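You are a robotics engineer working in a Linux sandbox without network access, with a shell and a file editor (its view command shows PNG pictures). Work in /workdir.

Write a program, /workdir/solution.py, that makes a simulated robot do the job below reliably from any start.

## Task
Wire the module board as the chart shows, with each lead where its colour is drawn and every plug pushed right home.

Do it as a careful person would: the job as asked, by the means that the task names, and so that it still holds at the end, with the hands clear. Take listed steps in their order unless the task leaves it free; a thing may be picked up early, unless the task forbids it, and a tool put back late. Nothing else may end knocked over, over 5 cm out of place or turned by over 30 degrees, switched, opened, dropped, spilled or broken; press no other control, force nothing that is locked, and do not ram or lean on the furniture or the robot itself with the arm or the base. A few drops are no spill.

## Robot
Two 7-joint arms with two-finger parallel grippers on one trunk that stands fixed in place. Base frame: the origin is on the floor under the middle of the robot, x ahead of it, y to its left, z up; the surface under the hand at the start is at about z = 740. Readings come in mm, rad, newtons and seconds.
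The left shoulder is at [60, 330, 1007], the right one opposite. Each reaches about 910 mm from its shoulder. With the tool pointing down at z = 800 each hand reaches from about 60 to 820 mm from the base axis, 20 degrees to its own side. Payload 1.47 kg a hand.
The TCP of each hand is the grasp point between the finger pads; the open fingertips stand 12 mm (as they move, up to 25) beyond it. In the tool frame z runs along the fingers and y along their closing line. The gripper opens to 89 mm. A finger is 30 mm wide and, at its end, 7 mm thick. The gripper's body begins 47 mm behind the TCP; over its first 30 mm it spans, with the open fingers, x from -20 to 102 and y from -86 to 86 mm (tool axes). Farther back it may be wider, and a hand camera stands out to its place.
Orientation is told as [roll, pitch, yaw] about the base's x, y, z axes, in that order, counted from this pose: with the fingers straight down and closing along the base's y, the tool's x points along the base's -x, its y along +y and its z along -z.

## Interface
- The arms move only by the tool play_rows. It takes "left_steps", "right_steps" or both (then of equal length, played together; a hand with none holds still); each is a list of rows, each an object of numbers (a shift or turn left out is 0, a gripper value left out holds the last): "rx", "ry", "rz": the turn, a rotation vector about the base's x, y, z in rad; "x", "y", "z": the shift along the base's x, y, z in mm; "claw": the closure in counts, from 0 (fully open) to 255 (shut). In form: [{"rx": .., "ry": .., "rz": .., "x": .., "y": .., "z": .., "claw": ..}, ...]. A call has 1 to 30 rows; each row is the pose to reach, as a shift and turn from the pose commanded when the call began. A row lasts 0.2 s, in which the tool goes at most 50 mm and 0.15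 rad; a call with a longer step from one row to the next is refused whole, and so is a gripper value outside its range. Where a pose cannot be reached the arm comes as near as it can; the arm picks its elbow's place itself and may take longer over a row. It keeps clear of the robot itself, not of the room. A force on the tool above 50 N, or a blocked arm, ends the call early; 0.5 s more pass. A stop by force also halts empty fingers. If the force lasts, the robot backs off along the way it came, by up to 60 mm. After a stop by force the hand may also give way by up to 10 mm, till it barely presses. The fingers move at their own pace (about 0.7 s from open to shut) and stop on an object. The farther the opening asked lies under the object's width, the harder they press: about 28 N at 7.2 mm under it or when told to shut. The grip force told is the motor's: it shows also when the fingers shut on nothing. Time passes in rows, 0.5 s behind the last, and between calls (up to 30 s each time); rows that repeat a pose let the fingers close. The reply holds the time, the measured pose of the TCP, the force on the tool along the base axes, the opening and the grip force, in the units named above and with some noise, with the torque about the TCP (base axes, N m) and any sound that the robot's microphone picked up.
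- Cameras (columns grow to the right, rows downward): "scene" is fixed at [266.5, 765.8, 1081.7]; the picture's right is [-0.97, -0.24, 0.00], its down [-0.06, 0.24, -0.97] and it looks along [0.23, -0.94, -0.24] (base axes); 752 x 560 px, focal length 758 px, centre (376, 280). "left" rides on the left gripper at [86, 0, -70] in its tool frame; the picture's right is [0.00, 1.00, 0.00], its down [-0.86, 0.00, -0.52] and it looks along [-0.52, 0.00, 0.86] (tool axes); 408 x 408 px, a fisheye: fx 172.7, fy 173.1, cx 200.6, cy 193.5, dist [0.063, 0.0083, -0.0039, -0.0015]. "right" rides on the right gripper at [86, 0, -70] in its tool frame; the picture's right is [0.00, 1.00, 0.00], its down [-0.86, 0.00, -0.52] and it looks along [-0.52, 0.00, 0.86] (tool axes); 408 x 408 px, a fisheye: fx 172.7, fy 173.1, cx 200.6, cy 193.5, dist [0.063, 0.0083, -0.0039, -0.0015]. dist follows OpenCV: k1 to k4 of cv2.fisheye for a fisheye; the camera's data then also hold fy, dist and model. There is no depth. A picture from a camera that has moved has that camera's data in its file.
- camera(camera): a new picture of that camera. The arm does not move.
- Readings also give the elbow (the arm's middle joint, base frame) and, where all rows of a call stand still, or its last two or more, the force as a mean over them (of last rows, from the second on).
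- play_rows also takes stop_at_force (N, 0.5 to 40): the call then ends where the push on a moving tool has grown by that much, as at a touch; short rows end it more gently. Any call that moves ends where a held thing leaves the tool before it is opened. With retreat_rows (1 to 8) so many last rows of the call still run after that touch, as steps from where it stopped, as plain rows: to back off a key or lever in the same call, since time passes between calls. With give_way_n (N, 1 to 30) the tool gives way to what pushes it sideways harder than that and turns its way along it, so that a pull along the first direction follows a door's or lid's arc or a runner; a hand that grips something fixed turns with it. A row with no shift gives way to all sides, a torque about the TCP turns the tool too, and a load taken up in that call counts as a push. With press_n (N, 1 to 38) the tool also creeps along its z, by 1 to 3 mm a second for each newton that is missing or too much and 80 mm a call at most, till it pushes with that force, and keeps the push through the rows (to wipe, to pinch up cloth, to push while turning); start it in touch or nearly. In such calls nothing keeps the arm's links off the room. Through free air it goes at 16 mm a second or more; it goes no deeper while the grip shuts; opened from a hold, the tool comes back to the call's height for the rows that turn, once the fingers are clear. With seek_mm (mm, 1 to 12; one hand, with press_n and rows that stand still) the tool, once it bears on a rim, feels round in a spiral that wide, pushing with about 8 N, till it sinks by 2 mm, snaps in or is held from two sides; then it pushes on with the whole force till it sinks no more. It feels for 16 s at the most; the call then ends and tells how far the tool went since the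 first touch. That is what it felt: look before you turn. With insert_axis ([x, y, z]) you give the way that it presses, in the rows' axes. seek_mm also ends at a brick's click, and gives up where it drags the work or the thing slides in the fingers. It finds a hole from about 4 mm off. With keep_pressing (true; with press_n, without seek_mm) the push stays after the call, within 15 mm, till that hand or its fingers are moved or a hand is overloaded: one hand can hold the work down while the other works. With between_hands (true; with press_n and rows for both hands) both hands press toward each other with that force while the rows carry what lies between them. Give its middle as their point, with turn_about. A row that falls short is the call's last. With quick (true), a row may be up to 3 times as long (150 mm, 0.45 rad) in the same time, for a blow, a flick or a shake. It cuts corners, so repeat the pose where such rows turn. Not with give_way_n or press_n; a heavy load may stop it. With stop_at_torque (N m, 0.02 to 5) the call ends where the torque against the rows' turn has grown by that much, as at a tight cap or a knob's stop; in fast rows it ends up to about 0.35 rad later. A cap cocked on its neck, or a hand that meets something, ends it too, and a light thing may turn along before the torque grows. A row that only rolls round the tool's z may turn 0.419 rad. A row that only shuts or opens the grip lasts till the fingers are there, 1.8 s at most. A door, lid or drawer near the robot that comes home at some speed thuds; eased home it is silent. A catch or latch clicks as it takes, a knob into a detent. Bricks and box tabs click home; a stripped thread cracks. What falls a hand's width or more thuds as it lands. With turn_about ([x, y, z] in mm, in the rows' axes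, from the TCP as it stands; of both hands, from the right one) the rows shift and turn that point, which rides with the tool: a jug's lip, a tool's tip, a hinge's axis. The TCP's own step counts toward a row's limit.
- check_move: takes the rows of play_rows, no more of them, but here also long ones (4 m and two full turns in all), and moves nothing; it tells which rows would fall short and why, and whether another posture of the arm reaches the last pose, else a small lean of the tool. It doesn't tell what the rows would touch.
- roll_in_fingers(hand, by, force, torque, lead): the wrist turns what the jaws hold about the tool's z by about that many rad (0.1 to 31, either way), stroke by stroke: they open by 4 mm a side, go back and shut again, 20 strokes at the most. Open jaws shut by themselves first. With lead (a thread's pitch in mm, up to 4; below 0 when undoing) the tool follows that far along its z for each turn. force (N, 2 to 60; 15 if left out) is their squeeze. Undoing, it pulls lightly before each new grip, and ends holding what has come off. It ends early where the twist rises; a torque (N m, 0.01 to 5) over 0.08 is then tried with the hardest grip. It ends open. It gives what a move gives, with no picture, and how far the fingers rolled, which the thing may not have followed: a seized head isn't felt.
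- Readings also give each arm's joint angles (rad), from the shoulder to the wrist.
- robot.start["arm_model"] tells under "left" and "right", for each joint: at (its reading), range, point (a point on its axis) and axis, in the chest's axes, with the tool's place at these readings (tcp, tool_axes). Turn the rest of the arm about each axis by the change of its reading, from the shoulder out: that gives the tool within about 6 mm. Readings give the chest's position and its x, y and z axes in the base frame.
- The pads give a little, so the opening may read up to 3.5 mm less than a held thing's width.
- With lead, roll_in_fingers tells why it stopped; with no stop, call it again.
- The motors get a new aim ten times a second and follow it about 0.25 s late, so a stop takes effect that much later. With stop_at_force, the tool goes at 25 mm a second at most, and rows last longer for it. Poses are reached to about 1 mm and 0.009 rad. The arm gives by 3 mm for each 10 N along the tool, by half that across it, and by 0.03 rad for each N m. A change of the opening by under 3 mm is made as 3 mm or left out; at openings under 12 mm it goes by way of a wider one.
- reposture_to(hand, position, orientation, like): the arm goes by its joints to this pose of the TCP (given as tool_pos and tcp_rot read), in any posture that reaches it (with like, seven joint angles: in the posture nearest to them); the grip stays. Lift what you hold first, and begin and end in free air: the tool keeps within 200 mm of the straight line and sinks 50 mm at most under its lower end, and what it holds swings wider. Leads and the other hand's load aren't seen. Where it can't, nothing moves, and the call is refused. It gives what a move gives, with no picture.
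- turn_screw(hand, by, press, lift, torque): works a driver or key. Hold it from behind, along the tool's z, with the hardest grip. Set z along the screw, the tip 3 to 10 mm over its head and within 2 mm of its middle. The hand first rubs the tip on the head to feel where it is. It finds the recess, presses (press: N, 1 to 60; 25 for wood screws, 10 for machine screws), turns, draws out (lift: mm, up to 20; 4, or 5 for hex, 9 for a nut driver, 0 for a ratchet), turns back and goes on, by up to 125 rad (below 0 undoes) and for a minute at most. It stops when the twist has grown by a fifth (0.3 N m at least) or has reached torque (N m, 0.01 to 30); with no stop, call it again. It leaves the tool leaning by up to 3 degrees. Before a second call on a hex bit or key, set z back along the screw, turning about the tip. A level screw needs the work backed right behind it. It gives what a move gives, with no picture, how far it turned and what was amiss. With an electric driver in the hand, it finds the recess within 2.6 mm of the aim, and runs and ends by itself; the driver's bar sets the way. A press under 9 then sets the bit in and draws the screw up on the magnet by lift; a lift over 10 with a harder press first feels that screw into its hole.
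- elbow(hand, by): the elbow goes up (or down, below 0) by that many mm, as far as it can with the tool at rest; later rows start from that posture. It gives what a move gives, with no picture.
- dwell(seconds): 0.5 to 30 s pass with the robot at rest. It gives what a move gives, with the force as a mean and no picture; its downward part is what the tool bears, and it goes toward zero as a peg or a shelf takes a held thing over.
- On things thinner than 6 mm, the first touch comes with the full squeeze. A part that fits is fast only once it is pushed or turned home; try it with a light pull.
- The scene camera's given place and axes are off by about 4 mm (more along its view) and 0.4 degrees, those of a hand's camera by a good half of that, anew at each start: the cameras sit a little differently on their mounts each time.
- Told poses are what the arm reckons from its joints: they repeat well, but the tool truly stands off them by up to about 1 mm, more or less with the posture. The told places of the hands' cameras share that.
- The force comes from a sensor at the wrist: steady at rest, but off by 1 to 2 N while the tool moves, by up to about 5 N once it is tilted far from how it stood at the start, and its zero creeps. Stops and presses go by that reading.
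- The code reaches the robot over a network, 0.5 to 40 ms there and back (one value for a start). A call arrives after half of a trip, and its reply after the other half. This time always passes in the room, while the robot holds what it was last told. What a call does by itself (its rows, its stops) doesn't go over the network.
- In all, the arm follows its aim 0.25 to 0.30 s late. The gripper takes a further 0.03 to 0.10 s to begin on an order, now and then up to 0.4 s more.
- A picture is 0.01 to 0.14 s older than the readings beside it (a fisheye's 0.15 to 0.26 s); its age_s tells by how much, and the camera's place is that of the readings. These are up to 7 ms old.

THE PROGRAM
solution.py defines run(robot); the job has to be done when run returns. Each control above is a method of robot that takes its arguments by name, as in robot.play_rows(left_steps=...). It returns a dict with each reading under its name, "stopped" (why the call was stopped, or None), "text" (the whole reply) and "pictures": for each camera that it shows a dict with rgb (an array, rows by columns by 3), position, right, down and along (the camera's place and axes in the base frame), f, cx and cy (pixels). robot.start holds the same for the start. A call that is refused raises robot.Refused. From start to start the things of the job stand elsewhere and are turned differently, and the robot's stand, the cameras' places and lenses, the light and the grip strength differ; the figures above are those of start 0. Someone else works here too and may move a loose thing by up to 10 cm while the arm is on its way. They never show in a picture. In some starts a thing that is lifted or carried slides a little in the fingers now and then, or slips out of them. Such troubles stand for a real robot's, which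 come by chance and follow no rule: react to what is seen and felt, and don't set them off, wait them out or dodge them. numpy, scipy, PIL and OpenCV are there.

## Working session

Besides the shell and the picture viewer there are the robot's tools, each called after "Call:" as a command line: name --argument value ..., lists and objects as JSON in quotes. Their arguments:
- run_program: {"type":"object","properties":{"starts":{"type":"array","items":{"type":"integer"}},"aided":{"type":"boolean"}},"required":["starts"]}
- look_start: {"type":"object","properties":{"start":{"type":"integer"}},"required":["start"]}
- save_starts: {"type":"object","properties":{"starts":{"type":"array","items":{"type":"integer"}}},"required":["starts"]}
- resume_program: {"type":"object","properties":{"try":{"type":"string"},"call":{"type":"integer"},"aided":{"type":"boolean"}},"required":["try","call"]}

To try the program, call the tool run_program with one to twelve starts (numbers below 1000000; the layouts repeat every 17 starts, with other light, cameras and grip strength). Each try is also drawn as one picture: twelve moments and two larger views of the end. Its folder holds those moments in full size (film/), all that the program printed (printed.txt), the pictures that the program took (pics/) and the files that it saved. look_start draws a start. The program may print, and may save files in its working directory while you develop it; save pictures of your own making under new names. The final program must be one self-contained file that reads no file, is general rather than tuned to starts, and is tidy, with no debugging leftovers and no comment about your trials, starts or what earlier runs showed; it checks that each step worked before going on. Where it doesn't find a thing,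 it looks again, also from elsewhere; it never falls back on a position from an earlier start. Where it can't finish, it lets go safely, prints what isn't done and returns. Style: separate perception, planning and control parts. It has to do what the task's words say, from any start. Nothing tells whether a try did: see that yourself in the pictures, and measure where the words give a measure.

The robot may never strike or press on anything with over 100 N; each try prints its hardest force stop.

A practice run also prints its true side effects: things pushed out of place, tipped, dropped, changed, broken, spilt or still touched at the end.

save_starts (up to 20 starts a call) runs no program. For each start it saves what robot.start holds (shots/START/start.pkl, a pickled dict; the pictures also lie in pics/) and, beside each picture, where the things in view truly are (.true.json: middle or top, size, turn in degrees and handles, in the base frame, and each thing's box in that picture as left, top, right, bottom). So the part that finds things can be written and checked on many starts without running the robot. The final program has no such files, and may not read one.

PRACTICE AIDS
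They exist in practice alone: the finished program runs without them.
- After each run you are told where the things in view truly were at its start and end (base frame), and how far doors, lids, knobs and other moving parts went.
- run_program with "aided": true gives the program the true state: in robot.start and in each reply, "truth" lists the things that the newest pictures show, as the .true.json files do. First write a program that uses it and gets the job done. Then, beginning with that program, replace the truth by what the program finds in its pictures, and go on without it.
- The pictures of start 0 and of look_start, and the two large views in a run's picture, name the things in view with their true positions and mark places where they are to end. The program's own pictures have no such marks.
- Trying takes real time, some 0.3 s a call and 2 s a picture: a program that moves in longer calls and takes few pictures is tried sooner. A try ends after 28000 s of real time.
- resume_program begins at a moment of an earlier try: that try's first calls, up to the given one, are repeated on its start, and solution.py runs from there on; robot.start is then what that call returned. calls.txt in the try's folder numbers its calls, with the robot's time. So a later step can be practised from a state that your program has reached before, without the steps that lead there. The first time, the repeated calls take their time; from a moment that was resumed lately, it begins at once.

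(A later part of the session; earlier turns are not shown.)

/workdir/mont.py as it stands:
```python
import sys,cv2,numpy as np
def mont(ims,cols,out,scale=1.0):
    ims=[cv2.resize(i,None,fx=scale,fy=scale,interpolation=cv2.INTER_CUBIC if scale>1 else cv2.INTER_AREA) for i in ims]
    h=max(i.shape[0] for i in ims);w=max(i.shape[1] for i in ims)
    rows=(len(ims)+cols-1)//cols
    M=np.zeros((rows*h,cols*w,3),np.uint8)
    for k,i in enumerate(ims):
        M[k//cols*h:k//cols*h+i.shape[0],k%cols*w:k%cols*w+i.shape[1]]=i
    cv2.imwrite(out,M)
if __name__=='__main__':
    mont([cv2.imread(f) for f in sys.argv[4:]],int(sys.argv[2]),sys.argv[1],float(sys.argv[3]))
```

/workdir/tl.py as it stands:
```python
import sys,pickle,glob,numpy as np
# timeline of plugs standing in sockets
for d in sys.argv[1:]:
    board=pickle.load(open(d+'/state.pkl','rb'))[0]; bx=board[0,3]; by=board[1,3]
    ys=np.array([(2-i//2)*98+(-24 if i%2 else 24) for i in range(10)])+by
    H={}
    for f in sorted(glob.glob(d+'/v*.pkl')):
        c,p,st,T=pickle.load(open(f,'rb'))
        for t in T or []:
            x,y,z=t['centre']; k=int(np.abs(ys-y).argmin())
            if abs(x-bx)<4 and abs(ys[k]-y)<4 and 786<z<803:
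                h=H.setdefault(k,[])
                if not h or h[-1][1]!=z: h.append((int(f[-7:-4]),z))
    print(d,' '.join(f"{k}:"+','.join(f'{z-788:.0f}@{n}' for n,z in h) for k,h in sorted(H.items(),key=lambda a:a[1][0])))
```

```bash
cd /workdir && cat src/p4.py && cat src/dbg.py
```

```text
# ======================================================================================
# Control
# ======================================================================================

SEEKING_FORCE, SEATING_FORCE = 12.0, 15.0
# The steps of a push or pull: the force, and how many degrees the plug is rocked ahead and aside.
LOAD_STEPS = ((10, 0, 0), (14, 0, 0), (17, 0, 0), (19, 0, 0), (20, 0.5, 0), (20, 2, 0), (20, 4, 0),
              (20, -2, 0), (20, 1, 2), (20, 1, -2), (24, 0, 0), (26, 2, 0), (26, 4, 0), (26, -3, 0))


def floats(values):
    return [float(value) for value in values]


def as_row(move):
    return dict(zip(("x", "y", "z", "rx", "ry", "rz"), floats(move)))


def move_between(start, goal):
    return np.r_[goal[:3, 3] - start[:3, 3], rotation_vector(goal[:3, :3] @ start[:3, :3].T)]


class Rig:
    """The robot's moves and readings in terms of poses."""

    def __init__(self, robot):
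        self.robot = robot
        self.state = robot.start
        self.arms = {side: Arm(robot.start, side) for side in SIDES}
        self.snapped = self.popped = False

    def listen(self, reply):
        """Note whether a reply tells of a plug snapping in or popping out, and hand it on."""
        heard = " ".join(line for line in reply["text"].splitlines() if line.startswith("heard"))
        self.snapped |= "snap" in heard
        self.popped |= "pop" in heard
        return reply

    def tool(self, side):
        axes = Rotation.from_euler("xyz", self.state[side + "_tcp_rot"]).as_matrix() @ FINGERS_DOWN
        return make_pose(self.state[side + "_tool_pos"], axes)

    def joints(self, side):
        return np.array(self.state[side + "_joint angles"])

    def gap(self, side):
        return self.state[side + "_finger_gap"]

    def force(self, side):
        return np.array(self.state.get(side + "_mean force", self.state[side + "_wrist_force"]))

    def balls(self, side):
        """Balls that enclose an arm and its hand as they stand."""
        middles, radii = self.arms[side].balls(self.joints(side))
        hand = carried(self.tool(side), [[0, 0, -100], [0, 0, -30], [90, 0, -80]])
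        return np.vstack([middles, hand]), np.r_[radii, 60, 65, 25]

    def holds(self, side, width=HELD_GAP):
        """Whether the jaws hold a part of a plug that is at least this wide."""
        return width - 2.5 < self.gap(side) < HELD_GAP * np.sqrt(2) + 1

    def outline(self):
        """The robot's hands and forearms as convex sets of points."""
        ball = unit([p for p in itertools.product((-1, 0, 1), repeat=3) if any(p)])
        parts = []
        for side, arm in self.arms.items():
            parts += [carried(self.tool(side), part) for part in hand_parts(round(self.gap(side)))]
            balls = [middle + radius * ball for middle, radius in zip(*arm.balls(self.joints(side)))]
            parts += [np.vstack(pair) for pair in zip(balls, balls[1:])]
        return parts

    def rest(self):
        self.state = self.listen(self.robot.dwell(seconds=0.5))

    def picture(self, camera):
        """A picture of the robot at rest, and the robot's outline at that time."""
        if camera in SIDES:
            self.rest()
        reply = self.listen(self.robot.camera(camera=camera))
        note_picture(self, camera, reply)  #DBG
        return View(camera, reply["pictures"][camera], self.outline())

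    def play(self, side, rows, **options):
        """Play rows on one hand; tells whether they ran to their end."""
        self.state = self.listen(self.robot.play_rows(**{side + "_steps": rows}, **options))
        note_move(self, side, "rows%d" % len(rows), options)  #DBG
        return not self.state["stopped"]

    def slide(self, side, goal, step=25.0, **options):
        """Move the tool straight to a pose; tells whether it got there."""
        move = move_between(self.tool(side), goal)
        count = int(min(28, max(np.linalg.norm(move[:3]) / step, np.linalg.norm(move[3:]) / 0.1))) + 1
        rows = [as_row(move * k / count) for k in range(1, count + 1)]
        return self.play(side, rows, **options) and distance(self.tool(side)[:3, 3], goal[:3, 3]) < 5

    def set_gap(self, side, gap):
        claw = int(np.clip(255 * (1 - gap / 89), 0, 255))
        self.play(side, [{"claw": claw}] * 2)

    def nudge(self, side, shift, turn=np.zeros(3)):
        """Change the tool's aim a little and rest there, so that the force reads as a mean."""
        return self.play(side, [as_row(np.r_[shift, turn])] * 3)

    def seek(self, side, radius=6):
        """Feel for the hole below the held plug; tells whether the nose sank in."""
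        self.snapped = False
        return not self.play(side, [{}] * 7, press_n=SEEKING_FORCE, insert_axis=[0, 0, -1], seek_mm=radius)

    def sweep(self, side, radius=9.0):
        """Draw the held plug's nose lightly round the spot below it, which brushes cords aside."""
        start = self.tool(side)
        self.nudge(side, [radius, 0, 0])
        self.play(side, [as_row([radius * (np.cos(angle) - 1), radius * np.sin(angle), 0])
                         for angle in np.linspace(-1, 3 * np.pi, 28).clip(0)], press_n=4, insert_axis=[0, 0, -1])
        self.nudge(side, 4 * UP)
        self.slide(side, shifted(start, (self.tool(side) - start)[2, 3] * UP), step=4)

    def work(self, side, mouth, idle_force, way, done, lean=0.0):
        """Push (way 1) or pull (way -1) the held plug in its socket; tells whether done() came true.

        A plug passes the latch only when it stands straight, so the hand is kept from bending under
        the load, yields to side forces, and rocks a plug that sticks. It eases off at the end.
        """
        start, aim = self.tool(side), np.zeros(6)
        forward = unit(np.cross(UP, start[:3, 2]))
        for wanted, ahead, aside in LOAD_STEPS:
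            tool, force = self.tool(side), self.force(side) - idle_force
            if done() or np.hypot(*force[:2]) > 20 or not self.holds(side):
                break
            rocked = rotation((way * (lean + ahead) * forward + aside * np.cross(forward, UP)) * DEG)
            turn = rotation_vector(rocked @ start[:3, :3] @ tool[:3, :3].T)
            shift = (np.r_[np.clip(0.25 * force[:2], -1.5, 1.5), np.clip((force[2] - way * wanted) / 1.4, -4, 4)]
                     + np.cross(turn, tool[:3, 3] - mouth))
            if not self.nudge(side, shift, turn):
                return False
            aim += np.r_[shift, turn]
        succeeded = done()
        self.play(side, [as_row(share * (move_between(start, self.tool(side)) - aim))
                         for share in (0.3, 0.6, 0.9, 0.9, 0.9)])
        return succeeded

    def push(self, side, mouth, idle_force, lean=0.0):
        """Push the held plug into the socket at this mouth; tells whether it snapped in."""
        return self.work(side, mouth, idle_force, 1, lambda: self.snapped, lean)

    def pull(self, side, mouth, idle_force, rise):
        """Draw the held plug so far up out of the socket at this mouth; tells whether it came."""
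        start, popped = self.tool(side), self.popped
        came = self.work(side, mouth, idle_force, -1,
                         lambda: (self.tool(side) - start)[2, 3] > min(rise, 6))
        left = rise - (self.tool(side) - start)[2, 3]
        if came and left > 1:
            came = self.slide(side, shifted(self.tool(side), left * UP), step=5, stop_at_force=10)
        self.snapped, self.popped = False, popped
        return came and self.holds(side)

    def tamp(self, side, gauge):
        """Press on a standing plug's shoulder; gives how far above the gauge pose the hand stopped."""
        self.set_gap(side, self.gap(side) + 6 if self.holds(side) else NARROW)
        self.slide(side, shifted(gauge, 9 * UP), stop_at_force=6)
        self.set_gap(side, ASTRIDE)
        self.slide(side, shifted(gauge, -16 * UP), step=2, stop_at_force=SEATING_FORCE)
        proud = (self.tool(side) - gauge)[2, 3]
        self.nudge(side, 4 * UP)
        return proud

    def is_caught(self, side):
        """Whether the held plug resists being moved to either side, as it does in a socket."""
        across, forces = self.tool(side)[:3, 1], []
        for shift in (4, -8, 4):
            self.nudge(side, shift * across)
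            forces.append(self.force(side) @ across)
        return forces[1] - forces[0] > 4

    def swing(self, side, joints, tool=None, splits=3):
        """Go by the joints to a posture, in legs the robot accepts; tells whether it got there."""
        arm, start = self.arms[side], self.joints(side)
        tool = arm.forward(joints)[0] if tool is None else tool
        if np.all(np.abs(joints - start) < [0.9, 0.9, 0.9, 0.9, 1.7, 1.2, 2.6]):
            angles = Rotation.from_matrix(tool[:3, :3] @ FINGERS_DOWN).as_euler("xyz")
            try:
                self.state = self.listen(self.robot.reposture_to(
                    hand=side, position=floats(tool[:3, 3]), orientation=floats(angles),
                    like=floats(joints)))
                note_move(self, side, "swing", joints.round(2))  #DBG
                return not self.state["stopped"]
            except self.robot.Refused:
                log("  refused", side, joints.round(2), traceback.format_exc()[-160:].strip())  #DBG
                splits -= 1
                if splits < 0:
                    log("REFUSED", joints.round(1))  #DBG
                    arm.refused.append(joints)
                    return False
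        return (self.swing(side, (start + joints) / 2, None, splits)
                and self.swing(side, joints, tool, splits))


# ---------------- debugging (stripped from the final program) ----------------
import pickle, time, traceback
np.set_printoptions(precision=2, suppress=True, linewidth=250)
_LOG = []
_G = dict(n=0, calls=0, truth={}, t0=time.time())
def log(*a):
    if not _LOG: _LOG.append(open('log.txt', 'w'))
    _LOG[0].write(' '.join(str(x) for x in a).replace('array', '').replace('np.float64','') + '\n'); _LOG[0].flush()
def _truth(reply):
    T = reply.get('truth')
    if T is None: return None
    if isinstance(T, dict): T = T.get('things', T)
    return [t for t in T if t['name'].endswith('plug')]
def note_move(rig, side, what, extra):
    r = rig.state
    lines = [l for l in r['text'].split('\n') if l and not l.startswith(('left_', 'right_', 'chest', 'time')) and 'joints allow' not in l and 'stops so far' not in l]
    log(f"   t={r['time']:.1f} {side[0]} {what}", np.array(r[side + '_tool_pos']), 'F', rig.force(side), 'gap', r[side + '_finger_gap'], 'q', rig.joints(side),
        'dq%.2f' % np.abs(rig.joints(side) - extra).max() if what == 'swing' else extra or '', 'el', np.array(r[side + '_elbow']).round(), '|'.join(lines)[:260])
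def note_picture(rig, camera, reply):
    _G['n'] += 1
    p = dict(reply['pictures'][camera]); p['rgb'] = cv2.imencode('.png', np.asarray(p['rgb']))[1]
    T = _truth(reply)
    if T is not None: _G['truth'] = T
    st = {k: v for k, v in rig.state.items() if k not in ('pictures', 'truth', 'arm_model')}
    pickle.dump((camera, p, st, T), open('v%03d.pkl' % _G['n'], 'wb'))
    log('  PIC', _G['n'], camera)
def note_state(w):
    pickle.dump((w.bench.board, w.mounts, w.whites, {k: v for k, v in w.rig.robot.start.items() if k != 'pictures'}), open('state.pkl', 'wb'))
def note_plugs(tag, bench, plugs):
    for p in plugs:
        T = [t for t in _G['truth'] if t['name'] == p.colour + ' plug']
        e = ''
        if T:
            q = min(T, key=lambda t: distance(t['centre'], p.middle)); e = 'err %s tilt %s' % ((p.middle - q['centre']).round(1), q.get('tilt'))
        log(tag, p.colour, within(bench.board, p.middle).round(), 'h%.0f p%.0f m%.2f' % (heading_of(p.pose) / DEG, pitch_of(p.pose) / DEG, p.match), e)
def note_job(w, j, tag):
    if w.rig.state['time'] > 1500: raise Unfinished('debug time limit')
    g = j.grasp.grip; lean = np.arctan2(g[0, 2], -g[2, 2]) / DEG; ends = carried(g, [[x, 0, FINGER_END] for x in (-15, 15)])
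    log(tag, 't=%.0f' % w.rig.state['time'], j.plug.colour, within(w.bench.board, j.plug.middle).round(), 'h%.0f p%.0f' % (heading_of(j.plug.pose) / DEG, pitch_of(j.plug.pose) / DEG), j.side[0],
        'lean%.0f d%.0f a%.0f%s r%.0f o%.0f' % (lean, -5 - ends[:, 2].min(), ends[:, 0].max() - 10, ' FLIP' if g[1, 1] < 0 else '', np.arcsin(j.grasp.frame[2, 1]) / DEG, j.grasp.opening), '->', j.socket,
        'f%.0f' % (np.arctan2(j.goal[0, 1], -j.goal[1, 1]) / DEG), '' if j.socket is not None else within(w.bench.board, j.goal[:3, 3]).round(), 'turn%.0f' % (j.turn / DEG), 'c%.1f' % j.cost)
def note_hold(w, j, pose, match):
    tool = w.rig.tool(j.side); want = tool @ np.linalg.inv(j.grasp.grip)
    d = np.linalg.inv(want) @ pose
    out = ['HOLD' if match else '  HOLD2', 'gap', w.rig.gap(j.side), 'est', d[:3, 3].round(1), (rotation_vector(d[:3, :3])[1:] / DEG).round(), 'm%.2f' % match]
    T = [t for t in _G['truth'] if t['name'] == j.plug.colour + ' plug']
    if T:
        q = min(T, key=lambda t: distance(t['centre'], want[:3, 3]))
        out += ['true', within(want, q['centre']).round(1), 'tilt', q.get('tilt')]
    log(*out)
    pickle.dump((j.plug.colour, j.side, j.grasp.grip, j.socket, j.goal, [(p.colour, p.pose) for p in w.bench.seated.values()]), open('h%03d.pkl' % _G['n'], 'wb'))
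_run = run
def run(robot):
    try:
        _run(robot)
    except Exception:
        log(traceback.format_exc()); print('CRASH', traceback.format_exc()[-300:])
    log('END real=%.0f' % (time.time() - _G['t0']))
```

```bash
cd /workdir && cat src/p5.py
```

```text
# ======================================================================================
# The job
# ======================================================================================

# Viewpoints: x, y, height over the bench, heading, lean, and the camera's turn about the fingers.
# Those for the calibration are the left hand's, and are mirrored for the right one.
CALIBRATION_SPOTS = ((-70, 130, 150, -10, 10, 0), (-110, 60, 170, -20, 15, 90),
                     (-190, 90, 220, -15, 52, 180), (-70, 130, 130, -25, 50, 180))
CHART_SPOTS = ((-150, -20, 190, -10, 55, 180), (-230, 40, 160, 0, 65, 180))
# Those for finding plugs are counted from the place of interest, the first from before the board.
SURVEY_SPOTS = ((-245, 0, 135, 0, 28, 180), (-130, 0, 170, 0, 35, 180), (-170, 130, 150, -30, 35, 180),
                (-170, -130, 150, 30, 35, 180), (-50, 0, 200, 0, 15, 180), (-260, 0, 200, 0, 0, 180))

CORD_PULL_LIMIT, SNAG_LIMIT = 10.0, 3.5
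SEATING_TOLERANCE = 1.3
MOST_STEPS = 45


class Wiring:
    """Looks, plans and acts until the board is wired."""

    def __init__(self, robot):
        self.rig = Rig(robot)
        self.bench = None
        self.mounts, self.whites = {}, {}
        self.views = []
        self.parked = set()
        self.side, self.focus = "right", 0.0
        self.setbacks, self.restarts = Counter(), Counter()
        self.unsure = set()

    # ---- Getting about ---------------------------------------------------------------

    def move_to(self, side, tool, joints=None):
        """Take the empty hand to a pose; tells whether it got there."""
        rig, arm = self.rig, self.rig.arms[side]
        start, obstacles = rig.joints(side), rig.balls(OTHER_SIDE[side])
        goals = [joints]
        if joints is None:
            goals = [goal for goal in [arm.solve(tool, start), *arm.postures(tool)] if goal is not None
                     and arm_clearance(self.bench, arm, goal, obstacles) > 5]
            goals.sort(key=lambda goal: np.abs(goal - start).max() + 2 * goal[2] ** 2)
        self.parked.discard(side)
        for goal in goals:
            path = plan_transit(self.bench, arm, rig.joints(side), goal, obstacles)
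            if path and all(rig.swing(side, posture, tool if posture is goal else None)
                            for posture in path):
                return True
        log("NO WAY", side, tool[:3, 3].round(), len(goals))  #DBG
        return False

    def park(self, side):
        if side not in self.parked and self.move_to(side, park_pose(side)):
            self.parked.add(side)

    def work_with(self, side):
        """Get the other arm out of this one's way."""
        self.side = side
        self.park(OTHER_SIDE[side])

    def let_go(self, side):
        """Open the fingers and draw the hand back, by another way if a cord holds it."""
        rig, start = self.rig, self.rig.tool(side)
        back, across = -start[:3, 2], start[:3, 1]
        for gap, way in ((OPEN, back + 0.2 * UP), (ASTRIDE, back - 0.3 * UP), (NARROW, back + across),
                         (NARROW, back - across), (OPEN, back + 2 * UP)):
            rig.set_gap(side, gap)
            rig.slide(side, shifted(start, 90 * unit(way)), stop_at_force=SNAG_LIMIT)
            if not rig.state["stopped"]:
                break
            log("NO: SNAG", (rig.tool(side)[:3, 3] - start[:3, 3]).round())  #DBG
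            rig.slide(side, shifted(start, 25 * back), stop_at_force=SNAG_LIMIT)

    # ---- Looking ---------------------------------------------------------------------

    def look(self, camera):
        view = self.rig.picture(camera)
        view.remount(self.mounts.get(camera, np.zeros(6)))
        return view

    def look_from(self, side, spot):
        """The view from a viewpoint in a list, which is empty if the hand cannot get there."""
        self.work_with(side)
        return [self.look(side)] if self.move_to(side, viewpoint(self.bench.board, *spot)) else []

    def sights(self, views, colour, besides=None):
        """The evidence of a colour in these views, but for the known plugs other than one."""
        known = [plug for plug in [*self.bench.seated.values(), *self.bench.loose]
                 if plug.colour == colour and plug is not besides]
        return [Sight(view, colour, self.whites[view.camera], self.bench.board, known)
                for view in views if view.camera in self.whites]

    def locate_board(self):
        """The views that show the board and its rough pose; the hands look about if need be."""
        views = [self.look(camera) for camera in (*SIDES, "scene")]
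        board = find_board(views)
        for side, turn in itertools.product(SIDES, (0.6, -1.2)):
            if board is None:
                tool, sign = self.rig.tool(side), SIDES[side]
                self.rig.slide(side, make_pose(tool[:3, 3] + [-15, 40 * sign, 25],
                                               rotation([0, -0.15, sign * turn]) @ tool[:3, :3]))
                views += [self.look(side), self.look("scene")]
                board = find_board(views)
        if board is None:
            raise Unfinished("the module board was not found")
        return views, board

    def feel_height(self, side):
        """The height of the sockets' rims, felt with the fingertips."""
        rig, board = self.rig, self.bench.board
        between = carried(board, SIDES[side] * SOCKETS[2:4].mean(axis=0))
        spot = viewpoint(board, 0, 0, 0, 0, 30, 180)
        fingers = carried(spot, hand_points(OPEN))
        spot = shifted(spot, between - fingers[fingers[:, 2] < fingers[:, 2].min() + 0.1].mean(axis=0))
        if not (self.move_to(side, shifted(spot, 50 * UP)) and rig.slide(side, shifted(spot, 9 * UP))):
            return []
        rig.slide(side, shifted(spot, -8 * UP), step=2, stop_at_force=3)
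        height = carried(rig.tool(side), hand_points(OPEN))[:, 2].min()
        touched = rig.state["stopped"] and abs(height - between[2]) < 5
        log("FELT", side, round(height, 2), touched)  #DBG
        rig.slide(side, shifted(spot, 50 * UP))
        return [height] if touched else []

    def calibrate_cameras(self, views):
        """Measure the board's pose and the cameras' mounts and colour casts."""
        heights = []
        for side, sign in SIDES.items():
            for spot in CALIBRATION_SPOTS:
                views += self.look_from(side, np.multiply(spot, [1, sign, 1, sign, 1, sign]))
            self.bench.board = calibrate(views, self.bench.board, 3)[0]
            heights += self.feel_height(side)
        views.append(self.look("scene"))
        if heights:
            self.bench.board[2, 3] = np.mean(heights)
        self.bench.board, self.mounts, useful = calibrate(views, self.bench.board, 0)
        if min(useful[side] for side in SIDES) < 2:
            raise Unfinished("the hand cameras could not be calibrated on the sockets")
        for camera in useful:
            self.whites[camera] = white_of([view for view in views if view.camera == camera],
                                           self.bench.board)
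        log("BOARD", self.bench.board[:3, 3].round(2), round(heading_of(self.bench.board) / DEG, 2), dict(useful))  #DBG
        note_state(self)  #DBG

    def read_wiring(self, views):
        """The sockets' colours on the chart, as the most views agree."""
        readings = Counter()
        for side, spot in [(None, None), *itertools.product(("right", "left"), CHART_SPOTS)]:
            if side is not None:
                views = self.look_from(side, spot)
            readings.update(read_chart(view, self.bench.board, self.whites[view.camera])
                            for view in views if view.camera in self.whites)
            del readings[None]
            log("CHART", list(readings.values()))  #DBG
            if readings and 2 * max(readings.values()) - sum(readings.values()) >= 2:
                break
        if not readings:
            raise Unfinished("the chart could not be read")
        return readings.most_common(1)[0][0]

    def get_bearings(self):
        for side in SIDES:
            self.rig.set_gap(side, OPEN)
        views, board = self.locate_board()
        self.bench = Bench(board)
        self.calibrate_cameras(views)
        self.bench.wiring = self.read_wiring(views)

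    def survey(self, spots):
        """Look from these viewpoints, and find the loose plugs in all views that still hold."""
        bench = self.bench
        for x, y, *posing in spots:
            spot = (x, np.clip(y + self.focus, -260, 260), *posing)
            self.views += self.look_from(self.side, spot) or self.look_from(OTHER_SIDE[self.side], spot)
        self.views = [view for view in self.views if view.camera != "scene"] + [self.look("scene")]
        bench.loose = []
        for colour in COLOURS:
            if count := len(bench.open_sockets(colour)):
                bench.loose += find_plugs(colour, self.sights(self.views, colour), bench.board, count)
        note_plugs("SURVEY", bench, bench.loose)  #DBG

    # ---- Choosing --------------------------------------------------------------------

    def plan_for(self, plugs, clearing=False):
        """The best job for one of these loose plugs: into a socket, else out into the open."""
        bench, arms = self.bench, self.rig.arms
        for awkward in (False, True):
            job = cheapest(bench, arms, [
                replace(job, cost=job.cost + 2 * self.setbacks[plug.colour]) for plug in plugs
                for job in insertion_jobs(bench, plug, find_grasps(bench, plug, AWKWARD_LEANS if awkward else LEANS, awkward),
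                                          bench.open_sockets(plug.colour))])
            if job is not None and (awkward or job.grasp.cost < 4):
                return job
        if not clearing:
            return None
        return cheapest(bench, arms, [job for plug in plugs for job in clearing_jobs(
            bench, plug, find_grasps(bench, plug, MOVING_LEANS, True) + end_grasps(bench, plug))])

    def choose(self):
        """The next job: a begun lead is finished first, or laid anew if that cannot be."""
        bench = self.bench
        begun = [plug for plug in bench.seated.values()
                 if bench.open_sockets(plug.colour) and self.restarts[plug.colour] < 3][:1]
        colours = [plug.colour for plug in begun] or [c for c in COLOURS if self.restarts[c] < 3]
        if not begun or self.setbacks[colours[0]] < 5:
            for spots, sure, clearing in ((SURVEY_SPOTS[:1], 0.72, False), (SURVEY_SPOTS[1:2], 0.72, True),
                                          (SURVEY_SPOTS[2:], 0.0, True)):
                self.survey(spots)
                job = self.plan_for([plug for plug in bench.loose
                                     if plug.colour in colours and plug.match > sure], clearing)
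                if job is not None:
                    return job
        for plug in begun:
            self.restarts[plug.colour] += 1
            self.setbacks[plug.colour] = 0
            sockets = [number for number, colour in enumerate(bench.wiring) if colour == plug.colour]
            return cheapest(bench, self.rig.arms, insertion_jobs(bench, plug, socket_grasps(plug), sockets))
        return None

    # ---- One plug --------------------------------------------------------------------

    def stand_off(self, job, standoff):
        self.work_with(job.side)
        tool = job.grasp.tool(standoff)
        joints = self.rig.arms[job.side].solve(tool, job.route[1][1])
        if joints is None or not self.move_to(job.side, tool, joints):
            raise Setback("no way to the plug")

    def close_in(self, job):
        """Bring the hand over a loose plug, measuring it anew on the way; gives the job as it then is."""
        plug, earlier, self.views = job.plug, self.views, []
        for standoff in (HOVER, LIFT):
            self.stand_off(job, standoff)
            self.views.append(self.look(job.side))
            sights = self.sights(self.views + earlier, plug.colour, plug)
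            plug.pose = fit_either_way(plug.colour, sights, self.bench.board, plug.middle,
                                       heading_of(plug.pose), pitch_of(plug.pose)).pose
            plug.match = outline_match(sights[:len(self.views)], [plug.pose])
            note_plugs("CLOSE", self.bench, [plug])  #DBG
            if plug.match < 0.5:
                raise Setback("the plug is not where it was")
            job = self.replan(job)
        return job

    def replan(self, job):
        """The job for a plug that has been measured anew, with the same hand if that can be."""
        bench, plug = self.bench, job.plug
        sockets = [] if job.socket is None else [job.socket]
        alike = [other for other in insertion_jobs(bench, plug, find_grasps(bench, plug, LEANS, False), sockets)
                 if other.side == job.side and other.grasp.cost < 4]
        job = cheapest(bench, self.rig.arms, alike) or self.plan_for([plug], clearing=True)
        if job is None:
            raise Setback("the plug is out of reach")
        note_job(self, job, "  REJOB")  #DBG
        return job

    def take(self, side, grasp):
        """Close the fingers on a plug from just before it; gives the force on the empty hand."""
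        rig = self.rig
        self.views = []
        if abs(rig.gap(side) - grasp.opening) > 2:
            rig.set_gap(side, grasp.opening)
        rig.slide(side, grasp.tool(24))
        rig.slide(side, grasp.tool(), step=5, stop_at_force=6)
        idle_force = rig.force(side)
        if distance(rig.tool(side)[:3, 3], grasp.tool()[:3, 3]) < 4.5:
            rig.set_gap(side, 0)
            if rig.holds(side, grasp.width):
                return idle_force
            rig.set_gap(side, grasp.opening)
        log("MISSED", (rig.tool(side)[:3, 3] - grasp.tool()[:3, 3]).round(1), rig.gap(side))  #DBG
        rig.slide(side, grasp.tool(LIFT), stop_at_force=SNAG_LIMIT)
        raise Setback("the plug is not between the fingers")

    def carry(self, job, route):
        """Carry the held plug through these poses; gives how many it passed without trouble."""
        rig, side = self.rig, job.side
        for passed, (tool, joints) in enumerate(route):
            arrived = rig.swing(side, joints, tool)
            if not rig.holds(side, job.grasp.width):
                self.let_go(side)
                raise Setback("the plug slipped out of the fingers")
            if not arrived or np.linalg.norm(rig.force(side)) > CORD_PULL_LIMIT:
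                return passed
        return len(route)

    def lay_down(self, side, tool):
        """Lower the held plug toward this tool pose until it rests, and leave it there."""
        self.rig.slide(side, tool, step=5, stop_at_force=4)
        self.let_go(side)

    def take_back(self, job, passed, reason):
        """Return the held plug to where it came from, from so far along its route."""
        route = job.route[passed:0:-1]
        if self.carry(job, route) == len(route):
            self.lay_down(job.side, job.grasp.tool(3))
        else:
            self.let_go(job.side)
        raise Setback(reason)

    def enter(self, side, home, sweeping):
        """Bring the held plug's nose into the socket below it; tells whether that worked."""
        rig = self.rig
        for radius in (6, 9):
            rig.slide(side, shifted(home, (NOSE_LENGTH + 1.5) * UP), step=4, stop_at_force=6)
            if sweeping and rig.holds(side):
                rig.sweep(side)
            if not rig.holds(side):
                return False
            if rig.seek(side, radius) and (rig.snapped or rig.is_caught(side)):
                return True
            log("NO: not found")  #DBG
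            rig.slide(side, shifted(rig.tool(side), 12 * UP), step=5, stop_at_force=15)
            sweeping = True
        return False

    def shake_out(self, side, number, home, attempt):
        """Lead the held plug up, away from its other end and back, so that its cord falls anew."""
        board, plug = self.bench.board, self.bench.seated[number]
        other = self.bench.other_end(plug) or plug
        away, behind = np.sign(within(board, plug.middle)[1] - within(board, other.middle)[1]), (-1) ** attempt
        for offset in ((0, 10 * away, 50), (0, 60 * away, 110), (25 * behind, 25 * away, 55), (0, 0, 30)):
            self.rig.slide(side, shifted(home, board[:3, :3] @ offset), stop_at_force=SNAG_LIMIT)

    def press_home(self, side, number, latched):
        """See that the plug in a socket is right home, and let go of it.

        A plug that has not latched is gripped afresh and pushed again. One that still stands proud
        has a cord under it, and is taken out while the socket is cleared.
        """
        rig, bench = self.rig, self.bench
        grasp, mouth = socket_grasps(bench.seated[number])[0], bench.socket(number)
        self.unsure.add(number)
        for attempt in range(7):
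            if latched:
                proud = rig.tamp(side, gauge_pose(bench.seated[number]))
                log("  TAMPED", round(proud, 1), rig.gap(side))  #DBG
                if abs(proud) < SEATING_TOLERANCE:
                    self.unsure.remove(number)
                    break
            if attempt == 6:
                break
            rig.set_gap(side, grasp.opening)
            rig.slide(side, grasp.tool(), step=5, stop_at_force=10)
            rig.rest()
            idle_force = rig.force(side)
            rig.set_gap(side, 0)
            if not rig.holds(side):
                log("NO PLUG in", number, rig.gap(side))  #DBG
                del bench.seated[number]
                break
            if not latched and attempt % 3 < 2:
                rig.pull(side, mouth, idle_force, 2.5)
            elif rig.pull(side, mouth, idle_force, NOSE_LENGTH + 6):
                self.look("scene"), self.look(side)  #DBG
                self.shake_out(side, number, grasp.tool(), attempt)
                if not self.enter(side, grasp.tool(), True):
                    del bench.seated[number]
                    rig.slide(side, shifted(grasp.tool(), 30 * UP - 90 * bench.board[:3, 0]))
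                    self.lay_down(side, shifted(rig.tool(side), -60 * UP))
                    return
            else:
                log("NO: stuck")  #DBG
                latched = True
                continue
            latched = rig.push(side, mouth, idle_force)
            log("  PUSHED", latched)  #DBG
        self.let_go(side)

    def plug_in(self, job):
        """Take the held plug from just over its socket right home."""
        rig, bench, side, home = self.rig, self.bench, job.side, job.route[-1][0]
        self.look(side), note_hold(self, job, rig.tool(side) @ np.linalg.inv(job.grasp.grip), 0)  #DBG
        rig.rest()
        idle_force = rig.force(side)
        if not self.enter(side, home, False):
            rig.slide(side, job.route[-2][0], step=6)
            self.take_back(job, len(job.route) - 2, "the plug did not find its socket")
        latched = rig.push(side, bench.socket(job.socket), idle_force, lean=1.5)
        log("PRESSED", latched, True, (rig.tool(side)[:3, 3] - home[:3, 3]).round(1))  #DBG
        bench.loose = [plug for plug in bench.loose if plug is not job.plug]
        bench.seated[job.socket] = Plug(job.plug.colour, job.goal)
        self.press_home(side, job.socket, latched)
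        if job.socket not in bench.seated:
            raise Setback("the plug did not stay in its socket")

    def perform(self, job):
        """Take a plug and bring it to the job's goal."""
        rig, bench = self.rig, self.bench
        standing = [number for number, plug in bench.seated.items() if plug is job.plug]
        if not standing:
            job = self.close_in(job)
        self.stand_off(job, LIFT)
        bench.failed_grasps.append(job.grasp.tool())
        idle_force = self.take(job.side, job.grasp)
        for number in standing:
            self.unsure.add(number)
            if rig.pull(job.side, bench.socket(number), idle_force, NOSE_LENGTH + 6):
                del bench.seated[number]
        if (job.plug in bench.seated.values()
                or not rig.slide(job.side, job.route[1][0], step=8, stop_at_force=12)):
            self.let_go(job.side)
            raise Setback("the plug did not come up with the hand")
        self.focus = 0.6 * within(bench.board, job.goal[:3, 3])[1]
        route = job.route[2:-1]
        passed = self.carry(job, route)
        if passed < len(route):
            self.take_back(job, passed + 1, "the cord or the arm is held back")
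        if job.socket is None:
            self.setbacks[job.plug.colour] += 1
            self.lay_down(job.side, job.route[-1][0])
        else:
            self.plug_in(job)
            self.setbacks[job.plug.colour] = 0
        bench.failed_grasps.clear()

    # ---- The whole board -------------------------------------------------------------

    def inspect(self):
        """Doubt the sockets that do not show their plugs from close by."""
        bench = self.bench
        for numbers in np.array_split(np.arange(len(SOCKETS)), 4):
            y = SOCKETS[numbers, 1].mean()
            side = "left" if carried(bench.board, [0, y, 0])[1] > 0 else "right"
            views = self.look_from(side, (-120, y, 70, 0, 55, 180)) + [self.look("scene")]
            for number in set(numbers) & set(bench.seated):
                plug = bench.seated[number]
                proud, match = fit_standing(self.sights(views, plug.colour, plug), plug.pose)
                log("SEAT", number, plug.colour, round(proud, 1), round(match, 2))  #DBG
                if match < 0.45:
                    self.unsure.add(number)

    def try_again_at(self, number):
        """Press a seated plug once more, and strike it off if the socket proves empty."""
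        plug = self.bench.seated[number]
        grasp = socket_grasps(plug)[0]
        for side in sorted(SIDES, key=lambda side: -SIDES[side] * plug.middle[1]):
            self.work_with(side)
            if self.move_to(side, grasp.tool(LIFT + 15)):
                self.press_home(side, number, True)
                log("REPRESSED", number, number not in self.unsure, number in self.bench.seated)  #DBG
                self.views = []
                return

    def wire(self):
        """Work until every socket has its plug and has passed inspection, or nothing more helps."""
        bench = self.bench
        for _ in range(MOST_STEPS):
            job = self.choose() if len(bench.seated) < len(SOCKETS) else None
            if job is None:
                count = len(bench.seated)
                self.inspect()
                for number in sorted(self.unsure & set(bench.seated)):
                    self.try_again_at(number)
                if len(bench.seated) == len(SOCKETS):
                    return
                if len(bench.seated) == count:
                    self.restarts.update(c for c in COLOURS if bench.open_sockets(c))
                    if all(self.restarts[c] >= 3 for c in COLOURS if bench.open_sockets(c)):
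                        return
                self.views, self.focus = [], -self.focus
                continue
            note_job(self, job, "JOB")  #DBG
            try:
                self.perform(job)
            except Setback as setback:
                log("SETBACK", setback)  #DBG
                self.setbacks[job.plug.colour] += 1
            if self.rig.popped:
                self.rig.popped = False
                log("NO: POP heard")  #DBG
                self.unsure.update(bench.seated)

    def stand_clear(self):
        for side in (self.side, OTHER_SIDE[self.side]):
            if self.rig.gap(side) < NARROW - 1:
                self.let_go(side)
            self.park(side)


def run(robot):
    wiring = Wiring(robot)
    try:
        wiring.get_bearings()
        wiring.wire()
        missing = [f"{colour} in socket {number + 1}" for number, colour in enumerate(wiring.bench.wiring)
                   if number not in wiring.bench.seated]
        print("Not plugged in: " + ", ".join(missing) if missing else "The board is wired.")
    except (Unfinished, robot.Refused) as reason:
        print("The wiring is not finished:", reason)
    if wiring.bench is not None:
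        wiring.stand_clear()
```

```bash
cd /workdir && ls runs | tail -30; cat sm.sh lg.sh; grep -h TAMPED runs/025*/log.txt 2>/dev/null | sort | uniq -c | head -80; ls runs/025_start4 | head
```

```text
010_start0
011_start0
012_start0
013_start0
013_start3
013_start7
014_start0
014_start12
014_start3
014_start9
015_start0
016_start1
016_start2
016_start3
016_start5
017_start5
018_start5
019_start1
019_start2
019_start4
019_start5
020_start1
021_start1
022_start1
023_start1
024_start1
025_start10
025_start13
025_start2
025_start4
#!/bin/bash
# compact: one line per job
for d in "$@"; do echo "== $d"; grep -E "^(JOB|  REJOB|SETBACK|END|NO|REFUSED|HOLD|PRESSED|REPRESSED|MISSED|  TAMPED|SEAT|Trace|[A-Za-z]*Error)|PIC|passed its limit|blocked" $d/log.txt | awk '/PIC/{p=$2;next} /^JOB/{printf "\n#%s %s %s",p,$2,$3; job=$0; next} /REJOB/{job=$0;next} {if(job!=""){sub(/^ *(RE)?JOB t=[0-9]* [a-z]*/,"",job); printf "%s",job; job=""}; if(/^SEAT/){printf " S%s:%s/%s",$2,$4,$5} else if(/passed its limit|blocked/){printf " |FORCESTOP %s %s",$1,$3} else printf " |%s",$0}' | sed -e 's/  */ /g' -e 's/\[ /[/g' -e 's/\.\([] ]\)/\1/g' -e 's/HOLD gap/g/g' -e "s/PRESSED True True/OK/g" -e "s/| TAMPED True True/T/g" | cut -c1-${W:-260}; echo; done
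#!/bin/bash
# lg.sh dir from to : trimmed log between sim times
awk -v a=$2 -v b=$3 '{if(match($0,/t=[0-9.]+/)){t=substr($0,RSTART+2,RLENGTH-2)+0}; if(t>=a&&t<=b)print}' $1/log.txt | grep -v "${4:-XXXX}" | sed -e 's/ q \[[^]]*\]//' -e 's/ el \[[^]]*\]//' -e "s/'insert_axis': \[0, 0, -1\], //" -e 's/the [a-z]* tool went since the first touch:/went/' -e 's/stopped in row [0-9]* ([a-z]* hand):/STOP/' -e 's/; the commanded pose.*//' -e 's/the force on the tool changed by as much as was asked/force/' -e 's/it sank and bears again, or is held from two sides/sank/' -e 's/  */ /g' -e 's/\[ /[/g' -e 's/ \]/]/g' -e 's/ gap / g/' | cut -c1-200
      4   TAMPED -0.0 10.8
      1   TAMPED -0.0 11.2
      1   TAMPED -0.1 10.8
      1   TAMPED -0.1 11.2
      2   TAMPED -0.2 10.9
      1   TAMPED -0.3 11.2
      1   TAMPED -0.3 7.7
      2   TAMPED -0.4 10.8
      2   TAMPED -0.4 10.9
      2   TAMPED -0.4 11.2
      1   TAMPED -0.4 14.1
      1   TAMPED -0.5 10.8
      1   TAMPED -0.5 10.9
      2   TAMPED -0.5 11.2
      2   TAMPED -0.6 10.8
      1   TAMPED -0.6 11.6
      1   TAMPED -0.6 11.7
      1   TAMPED -0.6 7.6
      1   TAMPED -0.6 8.4
      1   TAMPED -0.7 11.7
      1   TAMPED -0.7 7.6
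      1   TAMPED -0.8 10.8
      1   TAMPED -0.9 10.8
      1   TAMPED -0.9 11.2
      1   TAMPED -1.0 10.8
      1   TAMPED -1.0 10.9
      1   TAMPED -1.9 14.0
      1   TAMPED -1.9 14.1
      1   TAMPED -2.9 14.0
      1   TAMPED -3.0 14.0
      1   TAMPED -5.6 13.6
      1   TAMPED 0.1 7.6
      1   TAMPED 0.2 10.9
      1   TAMPED 0.3 11.2
      1   TAMPED 0.4 10.8
      1   TAMPED 1.4 11.2
      1   TAMPED 1.5 11.2
      1   TAMPED 2.2 10.9
calls.txt
film
film.png
h017.pkl
h026.pkl
h035.pkl
h049.pkl
h054.pkl
h059.pkl
h064.pkl
```

```bash
cd /workdir && W=330 ./sm.sh runs/025_start10 runs/025_start4; python3 tl.py runs/025_start10
```

```text
== runs/025_start10

#14 t=70 red [-128 246 -29] h-26 p-0 l lean30 d0 a-1 r0 o30 -> 0 f1 turn206 c3.7 |OK [1.8 1 3.2] | TAMPED 2.2 10.9 | TAMPED -0.5 10.9
#21 t=213 red [-79 267 -29] h-178 p-0 l lean22 d0 a-1 r0 o30 -> 2 f1 turn-1 c3.2 |OK [0.8 -1 -1.3] | TAMPED -0.4 10.9
#26 t=275 green [-148 -194 -29] h-3 p-0 r lean30 d0 a-1 r0 o30 -> 8 f1 turn-176 c7.7 |OK [0.2 0.6 1.5] | TAMPED -1.0 10.9
#31 t=357 green [-108 -146 -25] h-167 p14 r lean30 d2 a-2 r0 o30 -> 5 f1 turn-12 c1.6 |OK [3.5 1.2 -0 ] | TAMPED 0.2 10.9
#36 t=439 blue [-113 -9 -29] h-18 p-0 r lean30 d0 a-1 r0 o30 -> 6 f1 turn-162 c3.4 |OK [0.5 0.6 0.2] | TAMPED -0.3 7.7
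#41 t=510 blue [-152 -51 -26] h160 p11 r lean22 d0 a-1 r20 o30 -> 3 f1 turn24 c4.5 |OK [2.2 0.3 4.6] | TAMPED -0.2 10.9
#46 t=577 yellow [-124 -77 -29] h-24 p-0 r lean30 d0 a-1 r0 o30 -> 4 f1 turn-156 c3.0 |OK [1.4 0.6 -0.8] | TAMPED -0.4 10.9
#51 t=647 yellow [-166 59 -27] h-174 p12 l lean30 d5 a-2 r0 o30 -> 1 f1 turn-5 c0.9 |OK [1.3 -1.8 -1.8] | TAMPED -0.3 11.2
#56 t=722 black [-122 95 -29] h17 p-0 r lean30 d0 a-1 r0 o30 -> 7 f-14 turn149 c4.6 |OK [-0 0.1 1.2] | TAMPED -0.2 10.9
#61 t=793 black [-99 -166 -27] h159 p10 r lean30 d5 a-2 r0 o30 -> 9 f1 turn22 c0.9 |OK [-1 -0.1 3.3] | TAMPED -0.4 14.1 S0:-0.4/0.71 S1:1.1/0.76 S2:0.2/0.74 S3:0.2/0.74 S4:0.9/0.73 S5:0.6/0.75 S6:0.9/0.79 S7:5.9/0.79 S8:1.2/0.77 S9:6.0/0.86 |END real=894

== runs/025_start4

#14 t=72 red [-173 177 -29] h16 p-0 l lean30 d0 a-1 r0 o22 -> 2 f-15 turn149 c4.7 |OK [0.6 -0.7 2.3] | TAMPED -0.9 10.8
#19 t=150 red [-140 114 -25] h158 p14 l lean30 d0 a-1 r19 o30 -> 0 f-30 turn-3 c5.9 |MISSED [0.9 2.2 8.7] 29.9 |SETBACK the plug is not between the fingers
#23 t=176 red [-138 111 -24] h150 p13 l lean36 d5 a4 r0 o30 -> 0 f30 turn60 c12.9 |NO: not found |NO: not found |SETBACK the plug did not find its socket
#28 t=272 red [-73 63 -21] h177 p25 l lean30 d5 a-2 r0 o30 -> 0 f-15 turn-12 c1.8 |MISSED [0.5 -0.2 1.2] 29.9 |SETBACK the plug is not between the fingers
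#32 t=296 red [-89 67 -29] h-169 p-0 l lean30 d0 a-1 FLIP r0 o22 -> 0 f15 turn4 c12.9 |OK [-0.1 -1 4.4] | TAMPED -5.6 13.6 |NO PLUG in 0 2.0 |SETBACK the plug did not stay in its socket
#44 t=398 red [0 122 12] h165 p90 l lean22 d5 a-8 r0 o26 -> 0 f-30 turn-15 c3.1 |SETBACK the cord or the arm is held back
#46 t=449 blue [-89 -36 -29] h4 p-0 l lean30 d0 a-1 r0 o30 -> 6 f-0 turn176 c2.8 |OK [0 0.4 0.5] | TAMPED -0.8 10.8
#51 t=515 blue [-115 -61 -26] h148 p14 l lean30 d0 a-1 r19 o30 -> 3 f-15 turn22 c4.2 |PRESSED False True [-0.3 0.4 2.3] | TAMPED -0.9 11.2
#56 t=604 green [-184 -155 -29] h10 p-0 r lean30 d0 a-1 r0 o30 -> 8 f30 turn-160 c3.5 |OK [-0.7 0.5 0.9] | TAMPED 0.4 10.8
#61 t=678 green [-153 -98 -22] h173 p24 r lean30 d0 a-1 r0 o30 -> 5 f15 turn22 c2.5 |OK [-2.5 0.2 -1.9] | TAMPED 0.3 11.2
#66 t=743 black [-141 67 -29] h-45 p-0 l lean30 d0 a-1 r0 o30 -> 7 f-0 turn-135 c3.2 |OK [-0.6 -0.1 0.4] | TAMPED -1.9 14.1 | TAMPED -0.4 10.8
#73 t=865 black [-152 -164 -24] h180 p11 l lean30 d5 a-2 r0 o30 -> 9 f-0 turn0 c1.5 |OK [-1.3 0.4 -2.3] | TAMPED -0.6 11.7
#78 t=940 yellow [-117 -88 -29] h26 p-0 l lean30 d0 a-1 r0 o30 -> 1 f-15 turn139 c4.0 |OK [1 0.5 -0.3] | TAMPED -1.0 10.8 |NO: SNAG [-45 12 38]
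#83 t=1016 yellow [-94 117 -23] h175 p23 l lean30 d5 a-2 r0 o30 -> 4 f-0 turn5 c1.2 |OK [0.2 0.3 -1 ] | TAMPED -0.7 11.7
#88 t=1076 red [5 227 8] h48 p64 l lean36 d5 a-2 r-9 o30 -> 0 f-0 turn114 c5.2 |SETBACK the plug is not where it was
#91 t=1098 red [-48 40 -18] h141 p37 l lean44 d0 a-1 r-16 o30 -> 2 f15 turn41 c9.5 |SETBACK the plug slipped out of the fingers
#95 t=1132 red [-79 51 -27] h134 p15 l lean22 d5 a-2 r0 o30 -> 2 f-15 turn31 c2.2 |SETBACK the cord or the arm is held back
#99 t=1165 red [-81 51 -24] h135 p23 l lean30 d5 a-2 r0 o30 -> 2 f-0 turn45 c4.1 |SETBACK the cord or the arm is held back
#103 t=1198 red [-82 51 -23] h134 p25 l lean14 d5 a-2 r0 o30 -> 2 f15 turn61 c3.5 |SETBACK the plug did not come up with the hand
#107 t=1225 red [-81 51 -23] h133 p27 l lean30 d5 a-2 r-18 o30 -> 2 f-0 turn38 c14.4 |SETBACK the cord or the arm is held back
#111 t=1262 red [1 220 13] h38 p84 l lean30 d5 a-2 r-4 o30 -> 0 f-15 turn-13 c15.3 |SETBACK the plug did not come up with the hand
#115 t=1308 red [1 220 14] h79 p86 l lean30 d5 a-2 r0 o30 -> 0 f-15 turn86 c2.8 |SETBACK the plug did not come up with the hand
#119 t=1347 red [1 220 27] h74 p70 l lean36 d5 a-2 r0 o30 -> 0 f-0 turn106 c21.2 |SETBACK the plug is not where it was
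#122 t=1365 red [-80 49 -23] h133 p21 l lean30 d5 a-2 FLIP r-19 o30 -> 2 f15 turn54 c24.8 |SETBACK the plug slipped out of the fingers
#126 t=1409 red [-65 -25 -24] h180 p18 l lean30 d5 a-2 r0 o30 -> 2 f-0 turn0 c1.6 |SETBACK the plug is not where it was
#130 t=1422 red [1 219 16] h74 p83 l lean30 d0 a-1 r-4 o30 -> 2 f-15 turn51 c27.2 |SETBACK the plug is not where it was
#133 t=1446 red [-65 -25 -24] h180 p18 l lean30 d5 a-2 r0 o30 -> 2 f-0 turn0 c1.6 |SETBACK the plug is not where it was
#137 t=1460 red [0 219 16] h74 p84 l lean30 d0 a-1 r-4 o30 -> 2 f-15 turn51 c31.4 |SETBACK the plug is not where it was
#140 t=1484 red [-65 -25 -24] h-180 p19 l lean30 d5 a-2 r0 o30 -> 2 f-0 turn-0 c1.6 |SETBACK the plug is not where it was
#144 t=1497 red [1 219 16] h135 p85 l lean22 d5 a-2 r3 o30 -> 2 f-15 turn69 c36.0 |SETBACK the plug is not where it was |END real=1618

runs/025_start10 0:0@20 2:0@25 8:0@30 5:0@35 6:0@40 3:0@45 4:0@50 1:0@55 7:0@60 9:3@65
```

```bash
cd /workdir && cat vw.py; python3 tl.py runs/025_start2 runs/025_start4; python3 vw.py runs/025_start4 3 1.2 13 18 20 21 24 25
```

```text
import sys,pickle,cv2,numpy as np
from mont import mont
d=sys.argv[1]; cols=int(sys.argv[2]); sc=float(sys.argv[3]); ims=[]
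for n in sys.argv[4:]:
    c,p,st,T=pickle.load(open(f'{d}/v{int(n):03d}.pkl','rb')); im=cv2.imdecode(p['rgb'],1)[...,::-1].copy()
    if c=='scene': im=cv2.resize(im,None,fx=408/560,fy=408/560,interpolation=cv2.INTER_AREA)
    cv2.putText(im,n,(2,14),0,.5,(0,255,255)); ims.append(im)
mont(ims,cols,'v/m.png',sc)
runs/025_start2 3:0@18 6:0@23 4:0@28 1:0@33 7:1@41 9:0@46 0:0@53 2:0@64 8:0@72 5:1@77
runs/025_start4 2:0@18 0:0@36,1@45,2@98,3@110,4@114,6@118,7@125 6:0@50,1@102 3:0@55,1@94,2@102 8:0@60 5:0@65 7:0@72 9:0@77 1:0@82 4:0@87
```

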